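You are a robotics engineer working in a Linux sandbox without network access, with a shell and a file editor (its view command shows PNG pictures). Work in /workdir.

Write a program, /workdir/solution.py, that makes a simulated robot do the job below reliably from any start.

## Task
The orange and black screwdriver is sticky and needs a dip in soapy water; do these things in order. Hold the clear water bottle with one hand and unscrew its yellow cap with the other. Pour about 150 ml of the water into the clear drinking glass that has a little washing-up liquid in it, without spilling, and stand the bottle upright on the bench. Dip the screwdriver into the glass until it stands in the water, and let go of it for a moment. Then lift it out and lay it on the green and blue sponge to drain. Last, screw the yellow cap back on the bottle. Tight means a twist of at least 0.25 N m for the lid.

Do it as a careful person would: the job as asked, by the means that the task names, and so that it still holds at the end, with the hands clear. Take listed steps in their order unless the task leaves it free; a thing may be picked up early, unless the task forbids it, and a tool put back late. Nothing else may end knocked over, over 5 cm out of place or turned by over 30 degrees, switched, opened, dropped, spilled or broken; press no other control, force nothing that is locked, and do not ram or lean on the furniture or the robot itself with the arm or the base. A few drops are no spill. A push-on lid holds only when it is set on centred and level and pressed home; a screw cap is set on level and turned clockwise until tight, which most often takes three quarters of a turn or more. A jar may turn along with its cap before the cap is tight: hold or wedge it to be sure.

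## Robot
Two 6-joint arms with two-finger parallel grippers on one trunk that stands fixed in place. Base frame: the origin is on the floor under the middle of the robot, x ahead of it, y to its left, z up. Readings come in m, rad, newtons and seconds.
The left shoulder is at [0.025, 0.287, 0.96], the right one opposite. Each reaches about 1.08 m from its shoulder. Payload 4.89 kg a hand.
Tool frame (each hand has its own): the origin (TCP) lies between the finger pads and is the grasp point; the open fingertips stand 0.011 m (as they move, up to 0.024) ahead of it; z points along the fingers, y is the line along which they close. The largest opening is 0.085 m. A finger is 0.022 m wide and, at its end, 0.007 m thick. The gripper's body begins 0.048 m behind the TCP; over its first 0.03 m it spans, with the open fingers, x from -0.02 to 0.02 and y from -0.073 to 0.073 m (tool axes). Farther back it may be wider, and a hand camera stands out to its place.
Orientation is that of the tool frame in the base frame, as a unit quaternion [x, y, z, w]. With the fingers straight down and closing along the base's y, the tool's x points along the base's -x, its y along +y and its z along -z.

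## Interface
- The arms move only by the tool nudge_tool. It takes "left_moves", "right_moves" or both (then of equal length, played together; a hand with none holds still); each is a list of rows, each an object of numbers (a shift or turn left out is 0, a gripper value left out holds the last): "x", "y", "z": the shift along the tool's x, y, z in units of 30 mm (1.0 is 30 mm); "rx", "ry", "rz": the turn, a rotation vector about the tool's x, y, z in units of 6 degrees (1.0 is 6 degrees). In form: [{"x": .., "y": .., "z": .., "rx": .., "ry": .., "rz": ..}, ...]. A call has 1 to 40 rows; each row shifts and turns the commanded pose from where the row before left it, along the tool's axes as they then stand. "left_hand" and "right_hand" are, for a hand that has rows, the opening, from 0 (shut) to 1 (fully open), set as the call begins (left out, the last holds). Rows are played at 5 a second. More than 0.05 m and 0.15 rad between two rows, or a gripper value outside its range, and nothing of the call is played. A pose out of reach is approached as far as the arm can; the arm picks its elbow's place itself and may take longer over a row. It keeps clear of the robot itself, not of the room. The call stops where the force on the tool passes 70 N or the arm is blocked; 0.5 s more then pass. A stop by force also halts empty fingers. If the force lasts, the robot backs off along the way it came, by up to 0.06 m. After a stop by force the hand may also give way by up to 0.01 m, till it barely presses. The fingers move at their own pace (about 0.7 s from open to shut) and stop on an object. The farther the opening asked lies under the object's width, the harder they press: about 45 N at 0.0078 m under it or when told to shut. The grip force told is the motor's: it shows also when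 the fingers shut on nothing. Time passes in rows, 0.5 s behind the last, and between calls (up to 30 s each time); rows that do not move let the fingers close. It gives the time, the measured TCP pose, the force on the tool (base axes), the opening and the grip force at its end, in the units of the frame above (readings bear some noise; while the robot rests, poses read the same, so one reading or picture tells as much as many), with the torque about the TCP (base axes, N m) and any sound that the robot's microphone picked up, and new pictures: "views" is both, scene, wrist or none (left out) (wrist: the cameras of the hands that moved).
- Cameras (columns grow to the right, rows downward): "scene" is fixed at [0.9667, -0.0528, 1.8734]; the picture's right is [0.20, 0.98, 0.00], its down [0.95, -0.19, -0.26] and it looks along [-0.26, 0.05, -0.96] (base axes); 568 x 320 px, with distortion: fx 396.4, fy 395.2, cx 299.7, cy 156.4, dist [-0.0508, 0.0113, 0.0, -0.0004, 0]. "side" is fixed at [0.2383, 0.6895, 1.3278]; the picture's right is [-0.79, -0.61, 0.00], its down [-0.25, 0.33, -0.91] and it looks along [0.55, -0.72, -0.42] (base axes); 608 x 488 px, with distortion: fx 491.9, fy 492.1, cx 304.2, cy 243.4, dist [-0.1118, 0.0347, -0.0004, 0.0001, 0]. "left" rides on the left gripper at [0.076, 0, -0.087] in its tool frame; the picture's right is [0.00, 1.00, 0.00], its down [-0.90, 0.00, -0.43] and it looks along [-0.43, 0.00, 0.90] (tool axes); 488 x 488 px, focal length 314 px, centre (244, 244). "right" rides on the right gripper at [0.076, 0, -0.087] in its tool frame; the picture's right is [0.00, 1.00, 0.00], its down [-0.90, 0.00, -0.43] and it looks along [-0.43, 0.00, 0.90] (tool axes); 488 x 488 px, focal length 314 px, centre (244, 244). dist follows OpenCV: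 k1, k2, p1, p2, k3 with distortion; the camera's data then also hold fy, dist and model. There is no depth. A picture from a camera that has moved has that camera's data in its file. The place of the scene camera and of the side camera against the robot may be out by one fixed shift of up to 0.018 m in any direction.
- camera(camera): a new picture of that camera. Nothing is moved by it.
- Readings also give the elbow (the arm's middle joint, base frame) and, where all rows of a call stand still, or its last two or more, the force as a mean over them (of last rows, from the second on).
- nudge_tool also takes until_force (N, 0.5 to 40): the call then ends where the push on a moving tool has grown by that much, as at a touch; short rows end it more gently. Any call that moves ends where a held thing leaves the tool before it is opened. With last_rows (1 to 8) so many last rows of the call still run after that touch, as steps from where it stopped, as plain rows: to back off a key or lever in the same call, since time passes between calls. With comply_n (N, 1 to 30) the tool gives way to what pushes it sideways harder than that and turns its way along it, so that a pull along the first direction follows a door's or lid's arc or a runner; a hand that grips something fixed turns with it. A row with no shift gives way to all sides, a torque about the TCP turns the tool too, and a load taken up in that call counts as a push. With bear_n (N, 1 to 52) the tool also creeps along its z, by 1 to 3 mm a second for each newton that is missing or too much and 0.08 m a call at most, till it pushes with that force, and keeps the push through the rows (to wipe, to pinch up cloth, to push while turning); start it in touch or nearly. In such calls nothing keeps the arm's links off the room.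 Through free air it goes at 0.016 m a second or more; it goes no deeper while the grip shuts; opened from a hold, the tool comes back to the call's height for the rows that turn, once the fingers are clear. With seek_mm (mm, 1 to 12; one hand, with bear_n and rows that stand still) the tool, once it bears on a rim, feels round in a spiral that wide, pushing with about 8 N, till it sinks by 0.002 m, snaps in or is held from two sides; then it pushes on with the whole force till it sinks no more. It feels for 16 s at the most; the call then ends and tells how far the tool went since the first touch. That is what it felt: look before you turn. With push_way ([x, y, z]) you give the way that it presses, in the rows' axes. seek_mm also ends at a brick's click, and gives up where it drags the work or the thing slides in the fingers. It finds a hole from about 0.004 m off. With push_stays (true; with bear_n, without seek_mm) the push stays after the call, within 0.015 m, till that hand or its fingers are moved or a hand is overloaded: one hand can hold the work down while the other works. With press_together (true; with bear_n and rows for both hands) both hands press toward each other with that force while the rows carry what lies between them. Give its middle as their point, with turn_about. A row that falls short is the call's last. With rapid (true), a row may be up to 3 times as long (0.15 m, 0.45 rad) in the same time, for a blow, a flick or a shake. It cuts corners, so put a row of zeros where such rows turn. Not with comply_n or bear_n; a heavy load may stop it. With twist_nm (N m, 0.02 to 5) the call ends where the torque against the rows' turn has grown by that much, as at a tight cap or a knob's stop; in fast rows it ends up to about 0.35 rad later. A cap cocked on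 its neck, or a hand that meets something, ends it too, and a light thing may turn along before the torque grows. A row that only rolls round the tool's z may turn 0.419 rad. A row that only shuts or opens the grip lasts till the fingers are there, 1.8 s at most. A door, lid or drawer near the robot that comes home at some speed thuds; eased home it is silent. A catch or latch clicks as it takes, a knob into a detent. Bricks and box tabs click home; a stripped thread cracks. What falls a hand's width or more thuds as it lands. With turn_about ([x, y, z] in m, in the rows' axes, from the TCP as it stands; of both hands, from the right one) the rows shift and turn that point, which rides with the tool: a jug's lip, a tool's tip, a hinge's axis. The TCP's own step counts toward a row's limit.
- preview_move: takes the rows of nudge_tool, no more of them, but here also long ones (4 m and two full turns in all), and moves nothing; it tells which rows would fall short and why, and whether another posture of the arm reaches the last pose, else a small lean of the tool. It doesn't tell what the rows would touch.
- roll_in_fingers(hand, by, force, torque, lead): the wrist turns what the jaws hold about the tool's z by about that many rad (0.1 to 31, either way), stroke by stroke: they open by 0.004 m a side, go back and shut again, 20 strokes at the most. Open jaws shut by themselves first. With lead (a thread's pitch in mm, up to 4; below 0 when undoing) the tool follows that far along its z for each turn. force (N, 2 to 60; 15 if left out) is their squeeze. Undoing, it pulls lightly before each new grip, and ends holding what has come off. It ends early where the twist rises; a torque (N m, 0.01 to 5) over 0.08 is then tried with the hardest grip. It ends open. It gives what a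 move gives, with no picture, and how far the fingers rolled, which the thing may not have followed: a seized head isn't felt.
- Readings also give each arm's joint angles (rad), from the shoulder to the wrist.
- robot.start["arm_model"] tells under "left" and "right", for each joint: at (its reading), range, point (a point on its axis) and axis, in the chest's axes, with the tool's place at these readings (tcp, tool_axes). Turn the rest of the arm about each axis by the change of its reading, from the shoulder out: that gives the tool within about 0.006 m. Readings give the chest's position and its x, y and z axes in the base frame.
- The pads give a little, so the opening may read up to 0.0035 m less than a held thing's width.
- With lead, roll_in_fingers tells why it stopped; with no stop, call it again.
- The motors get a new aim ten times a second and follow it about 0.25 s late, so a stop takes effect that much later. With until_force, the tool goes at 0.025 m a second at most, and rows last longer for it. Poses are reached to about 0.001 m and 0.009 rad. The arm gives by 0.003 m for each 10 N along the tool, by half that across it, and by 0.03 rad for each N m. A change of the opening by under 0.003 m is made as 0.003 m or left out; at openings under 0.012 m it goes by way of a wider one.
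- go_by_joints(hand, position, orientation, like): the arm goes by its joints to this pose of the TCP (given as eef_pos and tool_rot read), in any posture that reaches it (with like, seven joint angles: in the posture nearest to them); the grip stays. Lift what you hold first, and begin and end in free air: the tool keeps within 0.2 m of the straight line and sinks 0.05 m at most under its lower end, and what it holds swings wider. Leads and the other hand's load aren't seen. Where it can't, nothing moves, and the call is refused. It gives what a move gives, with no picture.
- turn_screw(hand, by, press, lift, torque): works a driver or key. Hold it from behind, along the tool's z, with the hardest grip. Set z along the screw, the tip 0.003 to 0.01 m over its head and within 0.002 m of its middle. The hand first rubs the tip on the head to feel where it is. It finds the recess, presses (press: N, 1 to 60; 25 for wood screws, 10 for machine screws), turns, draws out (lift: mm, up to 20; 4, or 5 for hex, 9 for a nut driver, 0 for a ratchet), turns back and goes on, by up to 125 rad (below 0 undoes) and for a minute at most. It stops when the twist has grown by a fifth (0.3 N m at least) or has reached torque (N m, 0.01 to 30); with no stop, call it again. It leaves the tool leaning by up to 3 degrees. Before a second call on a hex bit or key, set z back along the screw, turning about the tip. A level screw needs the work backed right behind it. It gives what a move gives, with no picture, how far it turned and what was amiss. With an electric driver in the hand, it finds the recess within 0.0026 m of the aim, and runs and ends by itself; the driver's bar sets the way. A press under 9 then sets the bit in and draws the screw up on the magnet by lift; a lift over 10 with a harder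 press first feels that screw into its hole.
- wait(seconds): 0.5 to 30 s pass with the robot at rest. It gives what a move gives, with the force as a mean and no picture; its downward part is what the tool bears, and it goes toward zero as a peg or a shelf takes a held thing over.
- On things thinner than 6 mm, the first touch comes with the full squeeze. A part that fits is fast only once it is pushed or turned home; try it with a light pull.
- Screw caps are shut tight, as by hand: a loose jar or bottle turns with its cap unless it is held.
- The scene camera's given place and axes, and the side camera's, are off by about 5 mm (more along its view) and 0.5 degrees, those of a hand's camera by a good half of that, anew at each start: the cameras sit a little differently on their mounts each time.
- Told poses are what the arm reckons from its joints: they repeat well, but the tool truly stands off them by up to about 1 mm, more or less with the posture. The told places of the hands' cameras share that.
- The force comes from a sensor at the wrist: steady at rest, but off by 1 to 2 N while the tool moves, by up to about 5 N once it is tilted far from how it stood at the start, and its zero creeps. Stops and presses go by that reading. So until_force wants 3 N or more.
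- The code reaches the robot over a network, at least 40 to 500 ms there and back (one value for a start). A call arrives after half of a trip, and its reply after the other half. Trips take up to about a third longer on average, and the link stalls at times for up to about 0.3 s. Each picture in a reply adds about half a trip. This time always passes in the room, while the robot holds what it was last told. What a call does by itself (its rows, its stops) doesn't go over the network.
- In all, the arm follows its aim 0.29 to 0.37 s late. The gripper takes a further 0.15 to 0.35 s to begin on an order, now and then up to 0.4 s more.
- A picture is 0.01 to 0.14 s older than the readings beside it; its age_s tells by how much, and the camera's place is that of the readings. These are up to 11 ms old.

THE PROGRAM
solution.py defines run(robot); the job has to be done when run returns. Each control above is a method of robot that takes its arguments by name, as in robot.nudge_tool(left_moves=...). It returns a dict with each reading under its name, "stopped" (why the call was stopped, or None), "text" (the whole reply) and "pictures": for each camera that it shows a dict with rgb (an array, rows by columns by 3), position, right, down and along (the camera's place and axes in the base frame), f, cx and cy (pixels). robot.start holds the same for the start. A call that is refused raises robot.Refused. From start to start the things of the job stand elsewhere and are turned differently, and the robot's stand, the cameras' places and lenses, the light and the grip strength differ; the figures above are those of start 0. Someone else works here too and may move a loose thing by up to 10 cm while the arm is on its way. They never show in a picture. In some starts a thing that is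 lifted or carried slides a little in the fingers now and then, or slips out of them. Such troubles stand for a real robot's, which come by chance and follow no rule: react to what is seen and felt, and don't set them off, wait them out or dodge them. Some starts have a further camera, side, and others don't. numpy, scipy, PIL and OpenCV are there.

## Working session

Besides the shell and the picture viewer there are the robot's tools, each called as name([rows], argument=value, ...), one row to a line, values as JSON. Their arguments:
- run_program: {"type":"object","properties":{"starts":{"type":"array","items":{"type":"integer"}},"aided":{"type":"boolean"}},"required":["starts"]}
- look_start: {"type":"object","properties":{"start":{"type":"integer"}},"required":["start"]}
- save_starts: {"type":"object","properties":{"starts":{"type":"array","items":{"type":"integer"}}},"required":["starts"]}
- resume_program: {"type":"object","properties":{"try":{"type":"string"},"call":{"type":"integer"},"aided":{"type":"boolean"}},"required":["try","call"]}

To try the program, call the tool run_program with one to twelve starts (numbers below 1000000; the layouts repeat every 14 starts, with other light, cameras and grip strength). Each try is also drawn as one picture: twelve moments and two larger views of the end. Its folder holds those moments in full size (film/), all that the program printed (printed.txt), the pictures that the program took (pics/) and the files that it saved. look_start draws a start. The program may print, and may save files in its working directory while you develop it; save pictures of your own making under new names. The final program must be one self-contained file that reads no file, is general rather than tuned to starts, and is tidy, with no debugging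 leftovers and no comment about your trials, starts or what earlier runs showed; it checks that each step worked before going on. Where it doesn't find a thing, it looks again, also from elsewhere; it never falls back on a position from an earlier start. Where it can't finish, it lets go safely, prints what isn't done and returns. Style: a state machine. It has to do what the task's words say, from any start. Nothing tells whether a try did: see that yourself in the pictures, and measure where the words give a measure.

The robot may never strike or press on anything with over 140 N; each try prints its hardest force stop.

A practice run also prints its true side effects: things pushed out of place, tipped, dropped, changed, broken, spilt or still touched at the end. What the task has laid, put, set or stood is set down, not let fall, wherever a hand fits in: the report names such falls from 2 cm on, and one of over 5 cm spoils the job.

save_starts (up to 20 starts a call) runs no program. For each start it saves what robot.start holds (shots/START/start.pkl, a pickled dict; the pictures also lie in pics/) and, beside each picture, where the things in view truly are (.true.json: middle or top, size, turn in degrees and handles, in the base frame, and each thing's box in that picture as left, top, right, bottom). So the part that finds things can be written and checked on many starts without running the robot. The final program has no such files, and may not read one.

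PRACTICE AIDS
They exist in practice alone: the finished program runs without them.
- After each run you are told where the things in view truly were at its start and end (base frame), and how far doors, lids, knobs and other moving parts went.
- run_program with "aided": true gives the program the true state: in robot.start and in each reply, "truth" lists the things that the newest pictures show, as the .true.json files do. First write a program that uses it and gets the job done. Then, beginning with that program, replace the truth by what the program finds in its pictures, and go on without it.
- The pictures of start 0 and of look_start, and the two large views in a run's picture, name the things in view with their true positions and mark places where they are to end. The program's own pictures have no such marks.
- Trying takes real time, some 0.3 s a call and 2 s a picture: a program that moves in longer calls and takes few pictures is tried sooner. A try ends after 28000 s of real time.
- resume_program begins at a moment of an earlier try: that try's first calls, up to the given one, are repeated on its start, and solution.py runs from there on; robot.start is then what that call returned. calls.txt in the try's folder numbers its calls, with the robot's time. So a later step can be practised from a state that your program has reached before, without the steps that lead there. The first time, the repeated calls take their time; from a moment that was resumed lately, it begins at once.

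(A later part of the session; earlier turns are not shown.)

```bash
cd /workdir && cat src/2_sight.py
```

```text
# ---------------------------------------------------------------- sight

GRID_STEP, FAR = 0.004, 9.0
GRID = on_bench(np.stack(np.meshgrid(np.arange(0.4, 1.15, GRID_STEP), np.arange(-0.85, 0.85, GRID_STEP),
                                     indexing="ij"), axis=-1))


class View:
    """One picture as layers that tell how far each pixel has a colour, from 0 to 1.

    Colours count relative to the bench's, which takes out the light and the camera's cast.
    """

    def __init__(self, picture, placed, tint, screens):
        self.camera, self.place, self.axes = picture, place_of(placed), placed[:3, :3].T
        self.size = np.array(picture["rgb"].shape[1::-1])
        self.screen = self.depths_of(screens)
        logs = np.log(cv2.GaussianBlur(picture["rgb"].astype(np.float32), (0, 0), 0.7) + 6)
        red, blue, light = logs[..., 0] - logs[..., 1], logs[..., 2] - logs[..., 1], logs[..., 1]
        self.tint = tint or self._bench_tint(red, blue)
        red, blue = red - self.tint[0], blue - self.tint[1]
        wooden = (np.abs(red) < 0.05) & (np.abs(blue) < 0.08)
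        light = light - np.median(light[wooden] if wooden.any() else light)
        green = ramp(-red, 0.2, 0.5) * ramp(-blue, -0.15, 0.05)
        self.layers = {
            "red": red, "cool": blue, "shade": 2.0 * light,
            "bare": (wooden & (np.abs(light + 0.1) < 0.5)).astype(np.float32),
            "yellow": ramp(0.5 * light - blue, 0.15, 0.55) * ramp(red, 0.3, 0.2) * ramp(red, -0.35, -0.2),
            "orange": ramp(red, 0.08, 0.28) * ramp(red, 0.8, 0.6) * ramp(blue, -0.7, -0.45),
            "green": green, "dark": ramp(-light, 0.1, 1.0),
            "soap": ramp(blue - 0.5 * red, 0.04, 0.2) * ramp(red, -0.5, -0.3),
            "water": ramp(blue - 0.5 * red, 0.08, 0.3),
            "black": ramp(-light, 0.1, 0.55) * ramp(blue - red, 0.0, 0.16) * (1 - green),
        }

    def depths_of(self, balls):
        """For each pixel, how far away the nearest of the spheres is that covers it."""
        depths = np.full(self.size[::-1], FAR, np.float32)
        local = (balls[:, :3] - self.place) @ self.axes.T
        for ball, radius in sorted(zip(local, balls[:, 3]), key=lambda pair: -pair[0][2]):
            if ball[2] > 1.2 * radius and length(ball[:2]) < 2 * ball[2]:
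                side = unit(np.cross(ball, [0.3, 1.0, 0.0]))
                circle = heading(around(16))[:, :2] @ [side, np.cross(unit(ball), side)]
                rim = self.project(self.place + (ball + radius * circle) @ self.axes)
                cv2.fillConvexPoly(depths, np.clip(rim, -3000, 3000).round().astype(np.int32), float(ball[2] - radius))
        return depths

    def _bench_tint(self, red, blue):
        spots = GRID[(np.abs(GRID[..., 0] - 0.76) < 0.08) & (np.abs(GRID[..., 1]) < 0.55)]
        pixels = self.project(spots[self.sees(spots)])
        if len(pixels) < 50:
            return float(np.median(red)), float(np.median(blue))
        return tuple(float(np.median(self._pick(layer, pixels))) for layer in (red, blue))

    def depth(self, points):
        return (points - self.place) @ self.axes[2]

    def scale(self, point):
        """Pixels to the metre at that point."""
        return self.camera["f"] / max(self.depth(point), 0.02)

    def project(self, points):
        local = (points - self.place) @ self.axes.T
        slope = np.clip(local[..., :2] / np.maximum(local[..., 2:], 1e-4), -30, 30)
        if "dist" in self.camera:
            k1, k2, _, _, k3 = self.camera["dist"]
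            square = np.minimum(dot(slope, slope), 1.5)
            slope = slope * (1 + square * (k1 + square * (k2 + square * k3)))
        focal = [self.camera["f"], self.camera.get("fy", self.camera["f"])]
        return slope * focal + [self.camera["cx"] - 0.5, self.camera["cy"] - 0.5]

    @staticmethod
    def _pick(image, pixels, order=1):
        return ndimage.map_coordinates(image, [pixels[..., 1], pixels[..., 0]], order=order, mode="nearest")

    def sample(self, layer, pixels):
        return self._pick(self.layers[layer], pixels)

    def sees(self, points):
        """Which points lie in the picture and are not behind the robot."""
        pixels, depth = self.project(points), self.depth(points)
        inside = np.all((pixels > 2) & (pixels < self.size - 3), axis=-1) & (depth > 0.02)
        return inside & (depth < self._pick(self.screen, pixels, order=0))

    def from_above(self, layer, height):
        """The layer as a map of the plane at that height over the bench."""
        points = GRID + height * UP
        return self.sample(layer, self.project(points)) * self.sees(points)

    def blobs(self, layer, height, radius, near, count=8):
        """Places at that height where a patch of the colour about that large stands out."""
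        plan = self.from_above(layer, height)
        width = 0.65 * radius / GRID_STEP
        score = ndimage.gaussian_filter(plan, width) - ndimage.gaussian_filter(plan, 2 * width)
        peaks = (score == ndimage.maximum_filter(score, round(2 * width) + 1)) & (score > 0.04)
        if near is not None:
            peaks &= length(level(GRID - near)) < 0.2
        return GRID[peaks][np.argsort(-score[peaks])[:count]]


# A mark is a stretch of a thing's outline: points in the thing's frame, their outward normals in
# the picture, the layer that shows it, and the width of the line if it is no edge but a line.
Mark = namedtuple("Mark", "layer points normals width", defaults=[0.0])
Sighting = namedtuple("Sighting", "pose quality distance")
SURE = 0.68


def hoops(profile, count=32):
    circle = heading(around(count))
    return np.vstack([radius * circle + along * UP for along, radius in profile])


def normals_of(tangents):
    return unit(tangents[:, ::-1] * [1, -1])


def normals_along(view, placed, line):
    return normals_of(np.gradient(view.project(apply(placed, line)), axis=0))


def outline(view, placed, cloud, count=48):
    """Points evenly spread round the silhouette of a convex cloud, and their normals."""
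    pixels = view.project(apply(placed, cloud))
    loop = cv2.convexHull(pixels.astype(np.float32), returnPoints=False)[:, 0]
    loop = np.append(loop, loop[0])
    walked = np.concatenate([[0], np.cumsum(length(np.diff(pixels[loop], axis=0)))])
    at = np.linspace(0, walked[-1], count, endpoint=False)
    spread = np.stack([np.interp(at, walked, column) for column in np.hstack([cloud, pixels])[loop].T], axis=-1)
    normals = normals_of(np.roll(spread[:, 3:], -1, axis=0) - np.roll(spread[:, 3:], 1, axis=0))
    return spread[:, :3], normals * np.sign(dot(normals, spread[:, 3:] - spread[:, 3:].mean(axis=0)))


def solid(layer, cloud):
    """The marks of a convex thing of one colour."""
    return lambda view, placed: [Mark(layer, *outline(view, placed, cloud))]


cap_marks = solid("yellow", hoops(CAP))
capped_marks = solid("yellow", hoops(np.vstack([RING, CAP + [CAP_SEAT, 0]])))
sponge_marks = solid("green", np.array(
    [np.sign(spoke) * (np.array([SPONGE_SIZE[0], SPONGE_SIZE[1], 0]) / 2 - 0.008) * [1, 1, 0] + 0.008 * spoke + z * UP
     for spoke in heading(around(16) + 0.2) for z in (SPONGE_SIZE[2] - 0.007, SPONGE_SIZE[2])]))


def ring_marks(view, placed):
    """The open bottle shows, from close by, by its mouth and the near half of the yellow ring under it."""
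    if view.scale(place_of(placed) + MOUTH * placed[:3, 2]) < 650:
        return []
    facing = bearing(apply(np.linalg.inv(placed), view.place[None])[0])
    points, normals = outline(view, placed, hoops(RING))
    near = points @ heading(facing) > -0.004
    arc = 0.015 * heading(facing + np.linspace(-1.3, 1.3, 16)) + RING[:, 0].mean() * UP
    mouth = outline(view, placed, hoops([[MOUTH - 0.0005, LIP_RADIUS + 0.0005]]), 16)
    return [Mark("yellow", points[near], normals[near]), Mark("yellow", arc, normals_along(view, placed, arc), 0.004),
            Mark("shade", *mouth, 0.0015)]


def liquid_column(surface):
    heights = np.array([GLASS_FLOOR, surface])
    return np.column_stack([heights, np.interp(heights, *GLASS_INSIDE.T)])


def liquid_layer(surface):
    return "soap" if surface < SOAP_LEVEL + 0.01 else "water"


def glass_marks(surface):
    """The glass shows by the blue liquid that reaches up to surface, and by its thin dark rim."""
    def marks(view, placed):
        rim = outline(view, placed, hoops([[GLASS_RIM - 0.001, GLASS_RADIUS]]), 32)
        liquid = outline(view, placed, hoops(liquid_column(surface)))
        return [Mark(liquid_layer(surface), *liquid), Mark("shade", *rim, 0.002)]
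    return marks


def driver_marks(view, placed):
    points, normals = outline(view, placed, hoops(HANDLE, 24), 72)
    from_black = np.abs(points[:, 2] - np.mean(HANDLE_BANDS)) - np.ptp(HANDLE_BANDS) / 2
    marks = [Mark(layer, points[part], normals[part])
             for layer, part in (("orange", from_black > 0.002), ("black", from_black < -0.004))]
    forward = unit(np.diff(view.project(apply(placed, np.array([0 * UP, 0.1 * UP]))), axis=0))
    facing = bearing(apply(np.linalg.inv(placed), view.place[None])[0])
    for along, sign in zip(HANDLE_BANDS, (1, -1)):
        arc = np.interp(along, *HANDLE.T) * heading(facing + np.linspace(-0.9, 0.9, 7)) + along * UP
        marks.append(Mark("orange", arc, np.repeat(sign * forward, len(arc), axis=0)))
    shaft = np.linspace(0.115, DRIVER_LENGTH - 0.004, 16)[:, None] * UP
    return marks + [Mark("shade", shaft, normals_along(view, placed, shaft), 0.006)]


def finger_marks(view, placed):
    """Edges of the open fingers' dark pads, as the hand's own camera sees them."""
    edges = np.array([[[.0125, .0425, -.024], [.0125, .0425, .004]], [[.007, .0425, .01], [-.006, .0425, .01]],
                      [[-.011, .0425, .005], [-.011, .0425, -.024]], [[.011, .0485, -.0276], [.011, .0445, -.0276]]])
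    lines = [np.linspace(*edge, 8) for edge in np.vstack([edges[:, ::-1], edges * [1, -1, 1]])]
    return [Mark("dark", line, normals_along(view, placed, line)) for line in lines]


def trace(view, placed, mark, reach):
    """Where across the mark, within reach, the picture shows it: offsets in pixels, and strengths."""
    points = apply(placed, mark.points)
    scale = view.scale(points.mean(axis=0))
    span = 2.0 + reach * scale
    offsets = np.linspace(-span, span, 2 * min(20, math.ceil(1.5 * span)) + 1)
    pixels = view.project(points)[:, None] + offsets[:, None] * mark.normals[:, None]

    def across(shift):
        return view.sample(mark.layer, pixels + shift * mark.normals[:, None])

    if mark.width:
        half = max(0.8, mark.width * scale / 2)
        core = np.stack([across(part * half) for part in (-0.5, 0.0, 0.5)])
        response = 1.5 * np.minimum(*(np.abs(core - across(side * (half + 2))).mean(axis=0) for side in (-1, 1)))
    else:
        half = max(2.0, 0.25 * span)
        response = (across(-half) + across(-half / 2) - across(half / 2) - across(half)) / 2
    best = np.argmax(response * (1 - 0.3 * np.abs(offsets) / span), axis=1)[:, None]
    strength = np.take_along_axis(response, best, axis=1)
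    weights = np.maximum(response - 0.7 * strength, 0) * (np.abs(offsets - offsets[best]) <= 2 * half) + 1e-9
    return (weights * offsets).sum(axis=1) / weights.sum(axis=1), strength[:, 0]


def fit(views, marks_of, guess, moves, reaches=(0.014, 0.008, 0.004, 0.004), trust=0.02):
    """Shift and turn a thing from its guessed pose until its marks lie on the pictures' edges.

    Each row of moves is a way in which it is free: a shift and a turn about its origin, in the
    base's axes. The quality is the share of the marks in view that the pictures bear out.
    """
    def posed(amounts):
        shift, turn = np.split(amounts @ moves, 2)
        axes = Rotation.from_rotvec(turn).as_matrix() @ guess[:3, :3]
        return pose(place_of(guess) + shift, axes[:, 2], axes[:, 0])

    amounts = np.zeros(len(moves))
    for reach in reaches:
        placed, rows, total = posed(amounts), [], 0
        nudged = np.stack([posed(amounts + 1e-4 * way) for way in np.eye(len(moves))])
        for view in views:
            for mark in marks_of(view, placed):
                total += len(mark.points)
                seen = view.sees(apply(placed, mark.points))
                if not seen.any():
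                    continue
                mark = mark._replace(points=mark.points[seen], normals=mark.normals[seen])
                scale = view.scale(place_of(placed))
                offsets, strengths = trace(view, placed, mark, reach)
                flow = view.project(apply(nudged, mark.points)) - view.project(apply(placed, mark.points))
                slopes = dot(flow, mark.normals)[..., 0].T / 1e-4
                spread = np.full(len(offsets), 0.7 + reach * scale / 4)
                rows.append(np.column_stack([offsets, strengths, spread, slopes]))
        if sum(map(len, rows)) <= 0.3 * total / len(views):
            return Sighting(guess, 0.0, math.inf)
        rows = np.vstack(rows)
        (offsets, strengths, spread), slopes = rows[:, :3].T, rows[:, 3:]
        change = np.zeros(len(moves))
        for _ in range(6):
            weights = ramp(strengths, 0.2, 0.6) / (spread ** 2 + (offsets - slopes @ change) ** 2)
            stiffness = np.eye(len(moves)) / trust ** 2
            change = np.linalg.solve(slopes.T * weights @ slopes + stiffness,
                                     slopes.T * weights @ offsets - stiffness @ amounts)
        amounts = amounts + change
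    agreed = ramp(strengths, 0.12, 0.35) * ramp(np.abs(offsets - slopes @ change) / spread, 2.2, 1.4)
    quality = agreed.sum() / max(len(agreed), 0.6 * total / len(views))
    placed = posed(amounts)
    return Sighting(placed, quality, min(length(place_of(placed) - view.place) for view in views))


def shifts(*ways):
    return np.array([np.concatenate([way, np.zeros(3)]) for way in ways])


def turns(*ways):
    """Turns, sized so that a unit moves a point 0.1 m from the origin as far as a unit shift."""
    return np.array([np.concatenate([np.zeros(3), 10 * way]) for way in ways])


SLIDING = shifts(AHEAD, np.cross(UP, AHEAD))
SLIDING_AND_TURNING = np.vstack([SLIDING, turns(UP)])
LEANING = np.vstack([SLIDING, shifts(0.3 * UP), turns(AHEAD, np.cross(UP, AHEAD))])


def upright(place, yaw=0.0):
    return pose(on_bench(place), UP, heading(yaw))


def lying(place, yaw, along):
    """The screwdriver as it lies on something flat, with the point that far along it at the place."""
    axis = unit(heading(yaw) - LYING_SLOPE * UP)
    return pose(place - along * axis, axis, -UP)


def round_guesses(layer, height, radius):
    return lambda view, near: [upright(spot) for spot in view.blobs(layer, height, radius, near)]


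def sponge_guesses(view, near):
    return [upright(spot, yaw) for spot in view.blobs("green", SPONGE_SIZE[2], 0.035, near, 3) for yaw in around(8)[:4]]


def lying_driver_guesses(height):
    """Any two orange patches as far apart as the handle's ends, with black between them."""
    def guesses(view, near):
        found = []
        for rear, front in itertools.permutations(view.blobs("orange", height, 0.012, near, 14) + height * UP, 2):
            if abs(length(front - rear) - 0.085) < 0.016 and view.sample("black", view.project((rear + front)[None] / 2)) > 0.25:
                found.append(lying((rear + front) / 2, bearing(front - rear), 0.051))
        return found
    return guesses


def locate(views, guesses, marks_of, moves, last=None):
    """The pose that the pictures bear out best, or None. If the last one is given, look only near it."""
    near = None if last is None else place_of(last)
    sightings = [[fit([view], marks_of, guess, moves) for guess in guesses(view, near) + [last] if guess is not None]
                 for view in views]

    def backers(sighting):
        for view, others in zip(views, sightings):
            alike = [other for other in others if length(place_of(other.pose - sighting.pose)) < 0.05]
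            if alike:
                yield view, max(alike, key=lambda other: other.quality)

    good = [sighting for each in sightings for sighting in each if sighting.quality > SURE]
    if not good:
        return None
    best = max(good, key=lambda sighting: sum(max(0.0, other.quality - 0.45) for _, other in backers(sighting)))
    witnesses = [(view, other) for view, other in backers(best) if other.quality > SURE - 0.1]
    best = max((other for _, other in witnesses), key=lambda other: (other.quality - 0.4) / other.distance)
    close = [view for view, other in witnesses if other.distance < 1.6 * best.distance]
    return fit(close, marks_of, best.pose, moves).pose if len(close) > 1 else best.pose


def water_level(before, after, glass, level_before):
    """How high the water stands: up to where the glass's far wall has changed its colour."""
    heights = np.arange(level_before, GLASS_RIM - 0.008, 0.0005)
    arc = heading(bearing(place_of(glass) - after.place) + np.linspace(-1.2, 1.2, 25))
    wall = place_of(glass) + np.interp(heights, *GLASS_INSIDE.T)[:, None, None] * arc + heights[:, None, None] * UP
    red, cool = (after.sample(layer, after.project(wall)) - before.sample(layer, before.project(wall))
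                 for layer in ("red", "cool"))
    changed = ramp(np.hypot(red, cool), 0.05, 0.22).mean(axis=1)
    return heights[np.argmax(np.cumsum(changed - 0.45))]


def front_edge(views):
    """The x at which the bench's wood gives way to the redder floor, on the robot's side."""
    steps = np.zeros(len(GRID) - 6)
    for view in views:
        seen = view.sees(GRID) & (np.abs(GRID[..., 1]) < 0.55)
        red, bare = view.from_above("red", 0.0), view.from_above("bare", 0.0)
        rise = np.clip(red[:-6] - red[6:], -0.05, 0.08) * bare[6:] * (seen[:-6] & seen[6:])
        steps += rise.sum(axis=1)
    return GRID[3 + np.argmax(ndimage.uniform_filter1d(steps, 5)), 0, 0]


def clutter_heights(views, things, top=0.11):
    """How high other things may stand at each place: no higher than where bare wood shows behind."""
    balls = np.vstack([carried(placed, balls_along(PROFILES[name], 0.008)) + [0, 0, 0, 0.004] if name in PROFILES
                       else [[*place_of(placed) + 0.016 * UP, 0.06]] for name, placed in things.items()])
    for view in views:
        view.layers["known"] = (view.depths_of(balls) < FAR).astype(np.float32)
        view.layers["unknown"] = 1 - view.layers["known"]
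    filled, heights = np.ones(GRID.shape[:2], bool), np.zeros(GRID.shape[:2])
    for height in np.arange(8) * top / 8:
        bare, known, unknown = (np.max([view.from_above(layer, height) for view in views], axis=0)
                                for layer in ("bare", "known", "unknown"))
        filled &= (bare < 0.9) & ((unknown > 0.5) | (known < 0.5))
        heights += top / 8 * ndimage.binary_opening(ndimage.binary_closing(filled), np.ones((3, 3)))
    return heights


class Eyes:
    """Takes the pictures, and keeps each camera's tint and its true pose on what carries it."""

    def __init__(self, rig):
        self.rig = rig
        self.tints, self.mounts = {}, {}

    def view(self, camera):
        picture = self.rig.picture(camera)
        carrier = next((arm.pose for arm in self.rig.arms if arm.name == camera), np.eye(4))
        told = pose(*(np.array(picture[name]) for name in ("position", "along", "right")))
        mount = self.mounts.setdefault(camera, np.linalg.inv(carrier) @ told)
        screens = np.vstack([arm.balls(arm.joints, arm.opening, None) for arm in self.rig.arms])
        view = View(dict(picture, name=camera), carrier @ mount, self.tints.get(camera), screens)
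        self.tints[camera] = view.tint
        return view

    def correct(self, camera, views, shift):
        """Note, also in the views that it took, that the camera sits off by this shift on its carrier."""
        for view in views:
            view.place = view.place + shift @ self.mounts[camera][:3, :3] @ view.axes
        self.mounts[camera] = moved(self.mounts[camera], shift)

    def calibrate(self, camera, views):
        """Find a hand camera's place from its open fingers, which alone stay dark in all its views."""
        views = [view for view in views if view.camera["name"] == camera]
        if views:
            picture = dict(views[0].camera, rgb=np.max([view.camera["rgb"] for view in views], axis=0))
            backlit = View(picture, self.mounts[camera], self.tints[camera], NO_BALLS)
            fingers = fit([backlit], finger_marks, np.eye(4), shifts(*np.eye(3)), (0.008, 0.004, 0.002, 0.001))
            if fingers.quality > 0.5:
                return self.correct(camera, views, -place_of(fingers.pose))
        raise Setback(f"the {camera} camera does not show its fingers")
```

```bash
cd /workdir && cat src/3_bench.py
```

```text
# ---------------------------------------------------------------- the bench and the planner

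VOXEL = 2 * GRID_STEP
Plan = namedtuple("Plan", "risk arm flipped path index balls")


def posts_of(name, placed):
    """Upright cylinders (x, y, top, radius) that cover a thing."""
    if name == "sponge":
        tops = apply(placed, np.array([[x, 0.0, SPONGE_SIZE[2]] for x in (-0.02, 0.02)]))
        return np.column_stack([tops, [0.038, 0.038]])
    profile = PROFILES[name]
    along = np.linspace(0, profile[-1, 0], math.ceil(profile[-1, 0] / 0.02) + 1)
    radii = np.interp(along, *profile.T)
    tops = apply(placed, np.outer(along, UP)) + np.outer(radii, UP) * length(level(placed[:3, 2]))
    return np.column_stack([tops, radii])


def gaps_to_posts(balls, posts):
    beside = np.hypot(balls[..., 0, None] - posts[:, 0], balls[..., 1, None] - posts[:, 1]) - posts[:, 3]
    above = balls[..., 2, None] - posts[:, 2]
    outside = np.hypot(np.maximum(beside, 0), np.maximum(above, 0))
    return (outside + np.minimum(np.maximum(beside, above), 0)).min(axis=-1) - balls[..., 3]


def hazard(gaps):
    """A cost for passing this close to something."""
    return np.where(gaps > -0.004, np.exp(-np.maximum(gaps, -0.004) / 0.008), math.inf)


def safest(plans):
    return min((plan for plan in plans if plan is not None), key=lambda plan: plan.risk, default=None)


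class Bench:
    """What stands where, and which ways that leaves open for an arm."""

    def __init__(self, rig):
        self.rig = rig
        self.things = {}
        self.edge = None
        self.room = None

    def chart(self, views):
        """Find the front edge, and how far each place is from the things that the job leaves alone."""
        self.edge = front_edge(views)
        heights = clutter_heights(views, self.things) * (GRID[..., 0] > self.edge + 0.015)
        heights = ndimage.maximum_filter(heights, 2)[1::2, 1::2]
        free = heights[..., None] < (np.arange(40) + 0.5) * VOXEL
        self.room = (ndimage.distance_transform_edt(free) - 0.5) * VOXEL

    @contextmanager
    def supposing(self, name, placed):
        """Plan as if the thing were in that pose, or with None as if it had been picked up."""
        before = dict(self.things)
        self.things.pop(name, None)
        if placed is not None:
            self.things[name] = placed
        try:
            yield
        finally:
            self.things.clear()
            self.things.update(before)

    def spots(self, step=0.04):
        """Places on the front part of the bench."""
        return on_bench(list(itertools.product(self.edge + np.arange(0.055, 0.3, step), np.arange(-0.52, 0.5, step))))

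    def gaps(self, balls, near=()):
        """The room round each sphere. The fingers and what they hold may touch what is named in near."""
        gaps = np.full(balls.shape[:-1], 1.0)
        if self.room is not None:
            cells = (balls[..., :3] - GRID[0, 0] - VOXEL / 4) / VOXEL
            gaps = ndimage.map_coordinates(self.room, np.moveaxis(cells, -1, 0), order=1, mode="nearest") - balls[..., 3]
        rooms = {name: gaps_to_posts(balls, posts_of(name, placed)) for name, placed in self.things.items()}
        rooms["bench"] = balls[..., 2] - balls[..., 3] - BENCH
        for name, room in rooms.items():
            part = slice(FIRST_PAD if name in near else None)
            gaps[..., part] = np.minimum(gaps[..., part], room[..., part])
        return gaps

    def plan(self, arm, flipped, paths, opening, load=None, near=(), others=None, costs=0.0):
        """The least risky of the paths, or None. Others are spheres to shun in place of the other arm."""
        joints = arm.solve(paths, flipped)
        freedom = arm.freedom(joints).min(axis=1)
        jumps = np.abs(np.diff(joints, axis=1)).max(axis=(1, 2), initial=0)
        usable = np.flatnonzero((freedom > 0) & (jumps < 1.8) & np.isfinite(costs))
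        if not len(usable):
            return None
        others = self.rig.other(arm).balls_now() if others is None else others
        balls = arm.balls(joints[usable], opening, load)
        gaps = np.minimum(self.gaps(balls, near), gaps_between(balls, others) - 0.015)
        risks = (hazard(gaps.min(axis=1)).sum(axis=1) + 2 * np.exp(-freedom[usable] / 0.01)
                 + 0.02 * np.abs(joints[usable, 0] - arm.joints).sum(axis=1)
                 + np.broadcast_to(costs, len(paths))[usable])
        best = np.argmin(risks)
        if math.isinf(risks[best]):
            return None
        return Plan(risks[best], arm, flipped, paths[usable[best]], usable[best], balls[best].reshape(-1, 4))

    def route(self, arm, goal, near=()):
        """Poses that lead to the goal: up and back as far as is needed, across, and down again."""
        def detours(end):
            inward = unit(level(arm.base - place_of(end)))
            return moved(end, np.array([lift * UP + pull * inward for pull in (0, 0.12)
                                        for lift in (0, 0.05, 0.12, 0.24)]))

        ways = course(arm.pose, detours(arm.pose)[:, None], detours(goal)[None], goal).reshape(-1, 4, 4, 4)
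        shares = np.concatenate([np.linspace(0, 1, 5)[1:], np.linspace(1, 2, 21)[1:], np.linspace(2, 3, 5)[1:]])
        blend = np.maximum(0, 1 - np.abs(shares[:, None] - np.arange(4)))
        joints = arm.solve(ways, arm.flipped)
        reachable = np.isfinite(joints).all(axis=(1, 2))
        turned, _ = arm.frames(blend @ joints[reachable])
        paths = moved(turned, blend @ place_of(ways[reachable]) - place_of(turned))
        joints = arm.solve(paths, arm.flipped)
        smooth = (arm.freedom(joints) > -0.005).all(axis=1) & (np.abs(np.diff(joints, axis=1)) < 0.7).all(axis=(1, 2))
        if not smooth.any():
            raise Setback(f"the {arm.name} hand cannot reach its goal")
        paths, balls = paths[smooth], arm.balls(joints[smooth], arm.opening, arm.load)

        def room_of(spheres):
            return np.minimum(self.gaps(spheres, near), gaps_between(spheres, self.rig.other(arm).balls_now()) - 0.015)

        gaps = room_of(balls)
        steps = length(np.diff(place_of(paths), axis=1, prepend=np.broadcast_to(place_of(arm.pose), (len(paths), 1, 3))))
        costs = steps.sum(axis=1) + (np.exp(-gaps / 0.01).sum(axis=2) * (steps + 0.005)).sum(axis=1) * 20
        best = np.argmin(costs)
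        if (gaps[best] < np.minimum(room_of(arm.balls_now()), gaps[best, -1]).clip(max=0) - 0.004).any():
            raise Setback(f"there is no free way for the {arm.name} hand")
        return paths[best]


# Paths for each kind of move. Those named after a thing are poses of that thing, not of the tool.

HOLD_HEIGHT, CAP_GRIP_HEIGHT = 0.095, 0.0245
ENTERING_LEAN, RESTING_LEAN, SPINS = 15 * DEG, 23 * DEG, 16
BOTTLE_GRIP = np.linalg.inv(pose(HOLD_HEIGHT * UP, AHEAD, UP))
CAP_GRIP = np.linalg.inv(pose(CAP_GRIP_HEIGHT * UP, -UP, AHEAD))


def spun(placed, angles):
    """The poses of a round thing turned about its own axis."""
    return placed @ pose(np.zeros(3), UP, heading(angles))


def holding(poses, grip):
    """The tool's poses for a thing's poses."""
    return poses @ np.linalg.inv(grip)


def side_approach(tool):
    """The hand comes in high, so that its camera looks down on the bottle's neck."""
    return course(raised(backed(tool, 0.13), 0.15), raised(backed(tool, 0.055), 0.1), tool)


def cap_approach(place):
    """From above, with half a turn on the way, so that the camera sees the place from both sides."""
    yaws = around(8)[:, None] + np.array([0, 0.5, 1, 1]) * math.pi
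    heights = CAP_GRIP_HEIGHT + np.array([0.06, 0.06, 0.06, 0.0])
    return pose(place + np.outer(heights, UP), -UP, heading(yaws))


def driver_grips():
    """Ways to hold the handle such that the fingertips clear what it lies on, each with a cost."""
    for along, tilt, side in itertools.product((0.052, 0.066), np.array([-45, -25, 0, 25, 45]) * DEG, (1, -1)):
        way = np.array([math.cos(tilt), 0.0, math.sin(tilt)])
        depth = FINGERTIP - (HANDLE_RADIUS - 0.003 - FINGER_WIDTH / 2 * abs(math.sin(tilt))) / math.cos(tilt)
        cost = 0.8 * tilt ** 2 + 20 * abs(along - DRIVER_BALANCE)
        yield cost, np.linalg.inv(pose(along * UP - depth * way, way, side * UP))


def driver_in_glass(glass, lean):
    """Standing on its tip and leaning by that angle, toward each side in turn."""
    sides = heading(around(12))
    axes = -math.cos(lean) * UP - math.sin(lean) * sides
    tips = place_of(glass) + GLASS_FLOOR * UP - 0.057 * lean * sides
    return axis_pose(tips - DRIVER_LENGTH * axes, axes)


def driver_into(glass):
    """Tip first down to the floor, leaning nearly as it will when it rests on the rim."""
    standing = spun(driver_in_glass(glass, ENTERING_LEAN)[:, None], around(SPINS)).reshape(-1, 4, 4)
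    return course(backed(standing, 0.135), backed(standing, 0.06), standing)


def driver_onto(places, yaws):
    """Level, from above, with its balance over the place."""
    resting = lying(places[:, None] + (HANDLE_RADIUS - 0.002) * UP, yaws, DRIVER_BALANCE + 0.014).reshape(-1, 4, 4)
    return course(raised(resting, 0.09), raised(resting, 0.03), resting)


def bottle_pouring(glass, way, side, tilts):
    """The bottle leaning toward way by each of the tilts, its lip as low over the glass as is safe."""
    tilts = np.asarray(tilts, float)[:, None]
    short = 0.008 + 0.11 * ramp(-tilts, -FIRST_TILT, 0.0)
    along = np.linspace(0, MOUTH, 60)
    back, bulge = along - MOUTH, np.interp(along, *BOTTLE.T) - LIP_RADIUS
    ahead, up = back * np.sin(tilts) + bulge * np.cos(tilts), back * np.cos(tilts) - bulge * np.sin(tilts)
    floor = 0.02 + (GLASS_RIM - 0.008) * ramp(ahead - short, -GLASS_RADIUS - 0.025, -GLASS_RADIUS - 0.012)
    lips = place_of(glass) - short * way + (floor - up).max(axis=1, keepdims=True) * UP
    axes, undersides = np.sin(tilts) * way + np.cos(tilts) * UP, np.cos(tilts) * way - np.sin(tilts) * UP
    return pose(lips - MOUTH * axes - LIP_RADIUS * undersides, axes, side * np.cross(UP, way))


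def viewpoints(target, distance, pitches):
    """Tool poses from which the hand's camera looks at the target, from all round, either way up."""
    yaws, pitches, ups = (each.ravel()[:, None] for each in np.meshgrid(around(24), pitches, (1, -1)))
    alongs = heading(yaws[:, 0]) * np.cos(pitches) - np.sin(pitches) * UP
    mount = pose(CAMERA_PLACE, np.array([-math.sin(CAMERA_TILT), 0.0, math.cos(CAMERA_TILT)]), AHEAD)
    return holding(pose(target - distance * alongs, alongs, ups * UP), mount), alongs


def bottle_capacity(tilts):
    """How much the bottle keeps at each tilt."""
    along = np.arange(0.002, MOUTH, 0.002)[:, None]
    radii, across = np.interp(along, *BOTTLE.T) - 0.001, np.arange(-0.032, 0.032, 0.0005)
    cells = 2 * np.sqrt(np.maximum(radii ** 2 - across ** 2, 0)) * 0.002 * 0.0005 * 1e6
    return np.array([cells[(along - MOUTH) * math.cos(tilt) < (across - LIP_RADIUS) * math.sin(tilt)].sum()
                     for tilt in tilts])


def glass_volume(surface):
    """How much the glass holds between the soap's level and that height."""
    low, high = np.interp([SOAP_LEVEL, surface], *GLASS_INSIDE.T)
    return 1e6 * math.pi * (surface - SOAP_LEVEL) * (low ** 2 + low * high + high ** 2) / 3
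```

```bash
cd /workdir && sed -n 1,340p src/4_job.py
```

```text
# ---------------------------------------------------------------- the job

class State(Enum):
    """Each state's value names the method of Job that carries it out."""
    SURVEY = "survey"
    SEARCH = "search"
    HOLD_BOTTLE = "hold_bottle"
    UNSCREW = "unscrew"
    PUT_CAP_DOWN = "put_cap_down"
    POUR = "pour"
    STAND_BOTTLE = "stand_bottle"
    TAKE_DRIVER = "take_driver"
    DIP = "dip"
    DRAIN = "drain"
    TAKE_CAP = "take_cap"
    SCREW_ON = "screw_on"
    CLEAR_HANDS = "clear_hands"
    DONE = "done"


MOST_SETBACKS, MOST_VISITS, POSTURE_COST = 5, 10, 0.3
Transfer = namedtuple("Transfer", "risk pick grip place")


class Job:
    """The state machine. A state records what it has achieved once it has checked it, and the next
    state follows from that record, so a setback leads back to whichever step is still to be done."""

    def __init__(self, robot):
        self.rig = Rig(robot)
        self.eyes, self.bench = Eyes(self.rig), Bench(self.rig)
        self.things = self.bench.things
        self.holder, self.capper = self.rig.arms
        self.missing = {}  # name: the pose at which it was last known, or None
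        self.driver_rest = "bench"
        self.surface = SOAP_LEVEL
        self.capped = True
        self.opened = self.poured = self.stood = self.dipped = self.drained = self.tight = self.clear = False

    def next_state(self):
        if self.bench.room is None:
            return State.SURVEY
        if self.missing:
            return State.SEARCH
        if not self.poured:
            if not self.holder.holds("bottle"):
                return State.HOLD_BOTTLE
            if self.capped:
                return State.UNSCREW
            return State.PUT_CAP_DOWN if self.capper.holds("cap") else State.POUR
        if not self.drained:
            if self.holder.holds("bottle"):
                return State.STAND_BOTTLE
            if self.carrier() is None:
                return State.TAKE_DRIVER
            return State.DRAIN if self.dipped else State.DIP
        if not self.tight:
            if self.capped or self.capper.holds("cap"):
                return State.SCREW_ON if self.holder.holds("bottle") else State.HOLD_BOTTLE
            return State.STAND_BOTTLE if self.holder.holds("bottle") else State.TAKE_CAP
        return State.DONE if self.clear else State.CLEAR_HANDS

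    def run(self):
        setbacks, visits = Counter(), Counter()
        state = self.next_state()
        while state is not State.DONE and setbacks[state] < MOST_SETBACKS and visits[state] < MOST_VISITS:
            visits[state] += 1
            print(state.name)
            try:
                getattr(self, state.value)()
            except Setback as setback:
                setbacks[state] += 1
                print(f"  setback: {setback}")
                self.recover(setback)
            state = self.next_state()
        if state is not State.DONE:
            self.let_go()
        self.report()

    def report(self):
        steps = {"unscrewing the cap": self.opened, "pouring the water": self.poured,
                 "standing the bottle down": self.stood, "dipping the screwdriver": self.dipped,
                 "laying the screwdriver on the sponge": self.drained, "screwing the cap on": self.tight,
                 "clearing the hands": self.clear}
        left = [step for step, done in steps.items() if not done]
        print("Not done: " + "; ".join(left) + "." if left
              else f"Done, with about {glass_volume(self.surface):.0f} ml poured.")

    def recover(self, setback):
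        """Note what has fallen, and take the empty hands out of the way."""
        if isinstance(setback, Dropped):
            self.missing[setback.name] = None
            if setback.name == "driver":
                self.driver_rest = "bench"
        for arm in self.rig.arms:
            if arm.load is None:
                with suppress(Setback):
                    self.park(arm)

    def let_go(self):
        """Set down whatever is held and take both hands away."""
        ways = {"bottle": self.stand_bottle, "cap": self.put_cap_down, "driver": self.put_driver_down}
        for arm in (self.capper, self.holder):
            with suppress(Setback):
                if arm.load is not None:
                    ways[arm.load.name]()
            with suppress(Setback):
                if arm.load is not None:
                    self.rig.follow(arm, raised(arm.pose, BENCH + 0.01 - arm.pose[2, 3]), step=0.005, touch=4)
                    self.rig.release(arm, FULL_OPENING)
                    self.rig.follow(arm, backed(arm.pose, 0.08))
            with suppress(Setback):
                self.park(arm)

    # ---- moving

    def carrier(self):
        return next((arm for arm in self.rig.arms if arm.holds("driver")), None)

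    def held_pose(self, arm):
        return arm.pose @ arm.load.pose

    def go(self, arm, goal, flipped=None, near=()):
        if flipped is not None and flipped != arm.flipped:
            self.park(arm)
            self.rig.change_posture(arm, flipped)
        self.rig.follow(arm, self.bench.route(arm, goal, near), step=0.035 if arm.load is None else 0.02)

    def park(self, arm):
        home = arm.home(arm.flipped)
        if length(place_of(home - arm.pose)) > 0.01:
            self.go(arm, home)

    def plan(self, arm, paths, opening, costs=0.0, postures=(False, True), **conditions):
        """The safest of the paths; a setback if none is free. A hand that holds something keeps its posture."""
        plan = safest(self.bench.plan(arm, flipped, paths, opening, arm.load,
                                      costs=costs + POSTURE_COST * (flipped != arm.flipped), **conditions)
                      for flipped in (postures if arm.load is None else [arm.flipped]))
        if plan is None:
            raise Setback(f"there is no room for the {arm.name} hand")
        return plan

    def reach_for(self, name, plan, opening):
        """Follow an approach stop by stop, keeping it on the thing as the hand's camera sees it."""
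        arm, planned = plan.arm, self.things[name]
        self.rig.fingers(arm, opening)
        self.go(arm, plan.path[0], plan.flipped)
        try:
            for stop in plan.path[1:]:
                correction = self.confirm(name, [self.eyes.view(arm.name)], planned)
                if self.rig.follow(arm, correction @ stop, step=0.012, touch=10):
                    raise Setback(f"the {arm.name} hand met something on its way to the {name}")
        except Setback:
            self.rig.follow(arm, plan.path[0], step=0.02)
            raise

    def grasp(self, arm, name, width, opening):
        """Shut the fingers on the thing; if its width is not felt, let go and back off."""
        self.rig.fingers(arm, 0.0)
        if not 0.75 * width < arm.opening < 1.15 * width:
            self.rig.release(arm, opening)
            self.rig.follow(arm, backed(arm.pose, 0.08), step=0.02)
            raise Setback(f"the fingers missed the {name}")
        placed = np.linalg.inv(arm.pose) @ self.things.pop(name)
        centred = [1.0, 0.0, 1.0]
        arm.load = Load(name, axis_pose(place_of(placed) * centred, placed[:3, 2] * centred), arm.opening)

    def set_down(self, arm, goal, way=-UP, force=4.0):
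        """Bring the held thing to its goal by touch, coming along the given way."""
        if not (self.rig.follow(arm, moved(goal, -0.02 * way), step=0.005, touch=force + 1)
                or self.rig.follow(arm, moved(goal, 0.025 * way), step=0.002, touch=force)):
            self.rig.follow(arm, moved(goal, -0.04 * way), step=0.01)
            raise Setback(f"the {arm.load.name} did not touch down")

    def put(self, arm, opening):
        """Open the fingers and leave the thing where it is."""
        self.things[arm.load.name] = self.held_pose(arm)
        self.rig.release(arm, opening)

    # ---- looking

    def appearance(self, name):
        """How the thing is recognised as it now is: first guesses, marks, and the ways it can move."""
        if name == "bottle":
            return round_guesses("yellow", CAP_SEAT, 0.016), capped_marks if self.capped else ring_marks, SLIDING
        if name == "cap":
            return round_guesses("yellow", CAP_HEIGHT / 2, 0.016), cap_marks, SLIDING
        if name == "glass":
            return round_guesses(liquid_layer(self.surface), self.surface, 0.03), glass_marks(self.surface), SLIDING
        if name == "sponge":
            return sponge_guesses, sponge_marks, SLIDING_AND_TURNING
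        if self.driver_rest == "glass":
            return lambda view, near: list(driver_in_glass(self.things["glass"], RESTING_LEAN)), driver_marks, LEANING
        height = HANDLE_RADIUS - 0.001 + (SPONGE_SIZE[2] if self.driver_rest == "sponge" else 0.0)
        return lying_driver_guesses(height), driver_marks, SLIDING_AND_TURNING

    def spot(self, name, views):
        """Update where the thing is from the views; if they do not show it, it is missing."""
        found = locate(views, *self.appearance(name), self.things[name])
        if found is None:
            self.missing[name] = self.things[name]
            raise Setback(f"the {name} is not to be seen where it was")
        self.things[name] = found
        return found

    def confirm(self, name, views, planned, slack=0.025):
        """See that the thing is about where a plan had it; gives the motion that takes it from there."""
        seen = self.spot(name, views)
        if length(apply(seen - planned, np.outer([0.0, 0.1], UP))).max() > slack:
            raise Setback(f"the {name} is not where the plan had it")
        return pose(place_of(seen), seen[:3, 2], planned[:3, 0]) @ np.linalg.inv(planned)

    def glance(self):
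        """Check from above whether anything has been moved."""
        view = self.eyes.view("scene")
        for name, placed in self.things.items():
            guesses, marks, moves = self.appearance(name)
            there = fit([view], marks, placed, moves)
            if there.quality < SURE and math.isfinite(there.distance) and moves is not LEANING:
                other = max((fit([view], marks, guess, moves) for guess in guesses(view, place_of(placed))),
                            key=lambda sighting: sighting.quality, default=there)
                if other.quality > max(SURE + 0.1, there.quality + 0.3):
                    print(f"  the {name} has been moved")
                    self.things[name] = other.pose

    def look_at(self, arm, target, distance, pitches, across, needed):
        """Take a view of the target, from square to across if there is room, clear of the needed spheres."""
        others = np.vstack([needed, self.rig.other(arm).balls_now()])
        tools, alongs = viewpoints(target, distance, np.array(pitches) * DEG)
        sight_lines = np.insert(target + np.array([-0.7, -0.4])[:, None] * distance * alongs[:, None], 3, 0.015, axis=-1)
        behind = np.insert(on_bench(target + 0.11 * unit(level(alongs)), 0.04), 3, 0.01, axis=-1)[:, None]
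        blocking = np.minimum(self.bench.gaps(sight_lines), gaps_between(sight_lines, others))
        costs = 2 * ramp(-blocking.min(axis=1), -0.03, 0.0) + 0.5 * ramp(-self.bench.gaps(behind)[:, 0], -0.03, 0.02)
        self.rig.fingers(arm, FULL_OPENING)
        plan = self.plan(arm, tools[:, None], FULL_OPENING, costs + 1.5 * (alongs @ across) ** 2, others=others)
        self.go(arm, plan.path[0], plan.flipped)
        return self.eyes.view(arm.name)

    def inspect(self, arm, views):
        """Update how the held thing sits in the fingers, where it may have slid or swung."""
        name, (ahead, across, along) = arm.load.name, arm.pose[:3, :3].T
        marks = {"bottle": self.appearance("bottle")[1], "cap": cap_marks, "driver": driver_marks}[name]
        placed = self.held_pose(arm)
        swing = np.concatenate([np.cross(across, place_of(placed - arm.pose)), across]) * 10
        moves = np.vstack([shifts(ahead, 0.5 * along), swing])
        sighting = fit(views, marks, placed, moves)
        if sighting.quality < SURE:
            for slide, angle in itertools.product((0, -0.018, 0.018), (0, -0.25, 0.25, -0.5, 0.5)):
                slip = pose(np.zeros(3), np.array([math.sin(angle), 0.0, math.cos(angle)]), AHEAD)
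                other = fit(views, marks, backed(arm.pose @ slip @ arm.load.pose, slide), moves)
                sighting = max(sighting, other, key=lambda each: each.quality)
        if sighting.quality > SURE - 0.1:
            arm.load = arm.load._replace(pose=np.linalg.inv(arm.pose) @ sighting.pose)
        return sighting.quality > SURE - 0.1

    def overview(self, height):
        """Views of the whole bench from above, by each hand that is free."""
        views = []
        free = [arm for arm in self.rig.arms if arm.load is None]
        for arm in free:
            self.rig.fingers(arm, FULL_OPENING)
            for y in (0.37, 0.1) if len(free) == 2 else (0.37, 0.1, -0.12):
                with suppress(Setback):
                    self.go(arm, pose(on_bench([0.68 - max(0.0, -y), y * arm.side], height), -UP, -AHEAD), False)
                    views.append(self.eyes.view(arm.name))
            self.park(arm)
        return views

    def sight_axis(self, name, plan):
        """Find a thing's axis from both sides on the way down to it, which cancels the camera's error."""
        arm, planned = plan.arm, self.things[name]
        self.go(arm, plan.path[0], plan.flipped)
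        self.rig.follow(arm, self.confirm(name, [self.eyes.view(arm.name)], planned) @ plan.path[:3], turn=0.14)
        first = self.things[name]
        self.confirm(name, [self.eyes.view(arm.name)], first, slack=0.008)
        self.things[name] = moved(first, place_of(self.things[name] - first) / 2)
        return moved(plan.path[-1], place_of(self.things[name] - planned))

    # ---- finding the things

    def survey(self):
        views = self.overview(0.43 - 0.03 * len(self.missing))
        for arm in self.rig.arms:
            self.eyes.calibrate(arm.name, views)
        scene = self.eyes.view("scene")
        self.missing, sights, errors = {}, [], []
        for name in ("bottle", "glass", "sponge", "driver"):
            guesses, marks, moves = self.appearance(name)
            found = locate(views + [scene], guesses, marks, moves)
            if found is None:
                self.missing[name] = None
                continue
            self.things[name] = found
            seen = locate([scene], guesses, marks, moves, found)
            if seen is not None and length(place_of(found - seen)) < 0.03:
                ray = place_of(found) - scene.place
                sights += [[1, 0, -ray[0] / ray[2]], [0, 1, -ray[1] / ray[2]]]
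                errors += list(place_of(found - seen)[:2])
        if self.missing:
            raise Setback("not found: " + ", ".join(self.missing))
        sights = np.reshape(sights, (-1, 3))
        self.eyes.correct("scene", [], np.linalg.solve(sights.T @ sights + 0.02 * np.eye(3), sights.T @ errors))
        self.bench.chart(views)
        if self.things["bottle"][1, 3] < min(self.things["glass"][1, 3], -0.15):
            self.capper, self.holder = self.rig.arms

    def search(self):
        """Look for what has fallen or was not where it should be, from above and from several places."""
        views = self.overview(0.4) + [self.eyes.view("scene")]
        for name, last in list(self.missing.items()):
            for rest in dict.fromkeys([self.driver_rest, "bench", "sponge", "glass"]) if name == "driver" else [self.driver_rest]:
                before, self.driver_rest = self.driver_rest, rest
                found = locate(views, *self.appearance(name), last if rest == before else None)
                if found is not None:
                    self.things[name] = found
                    del self.missing[name]
                    break
                self.driver_rest = before
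        if self.missing:
            self.missing = dict.fromkeys(self.missing)
            raise Setback("not found: " + ", ".join(self.missing))

    # ---- the bottle and its cap

    def hold_bottle(self):
        """Take the bottle from the side, and have it stand where the other hand can work on its cap."""
        arm = self.holder
        self.park(self.capper)
        self.glance()
        place = place_of(self.things["bottle"])
        overhead = np.array([[*place + height * UP, 0.11] for height in (0.37, 0.48)])
        plan = self.plan(arm, side_approach(holding(upright(place, around(36)), BOTTLE_GRIP)), FULL_OPENING, postures=[True],
                         near=["bottle"], others=np.vstack([overhead, self.capper.balls_now()]))
        self.reach_for("bottle", plan, FULL_OPENING)
        self.grasp(arm, "bottle", 0.061, FULL_OPENING)
        self.reseat_bottle(release=False)
        if self.capped or self.poured:
            plan = self.plan_bottle_stand()
            if not np.allclose(plan.path[1], arm.pose, atol=0.02):
                self.carry_bottle(plan)
```

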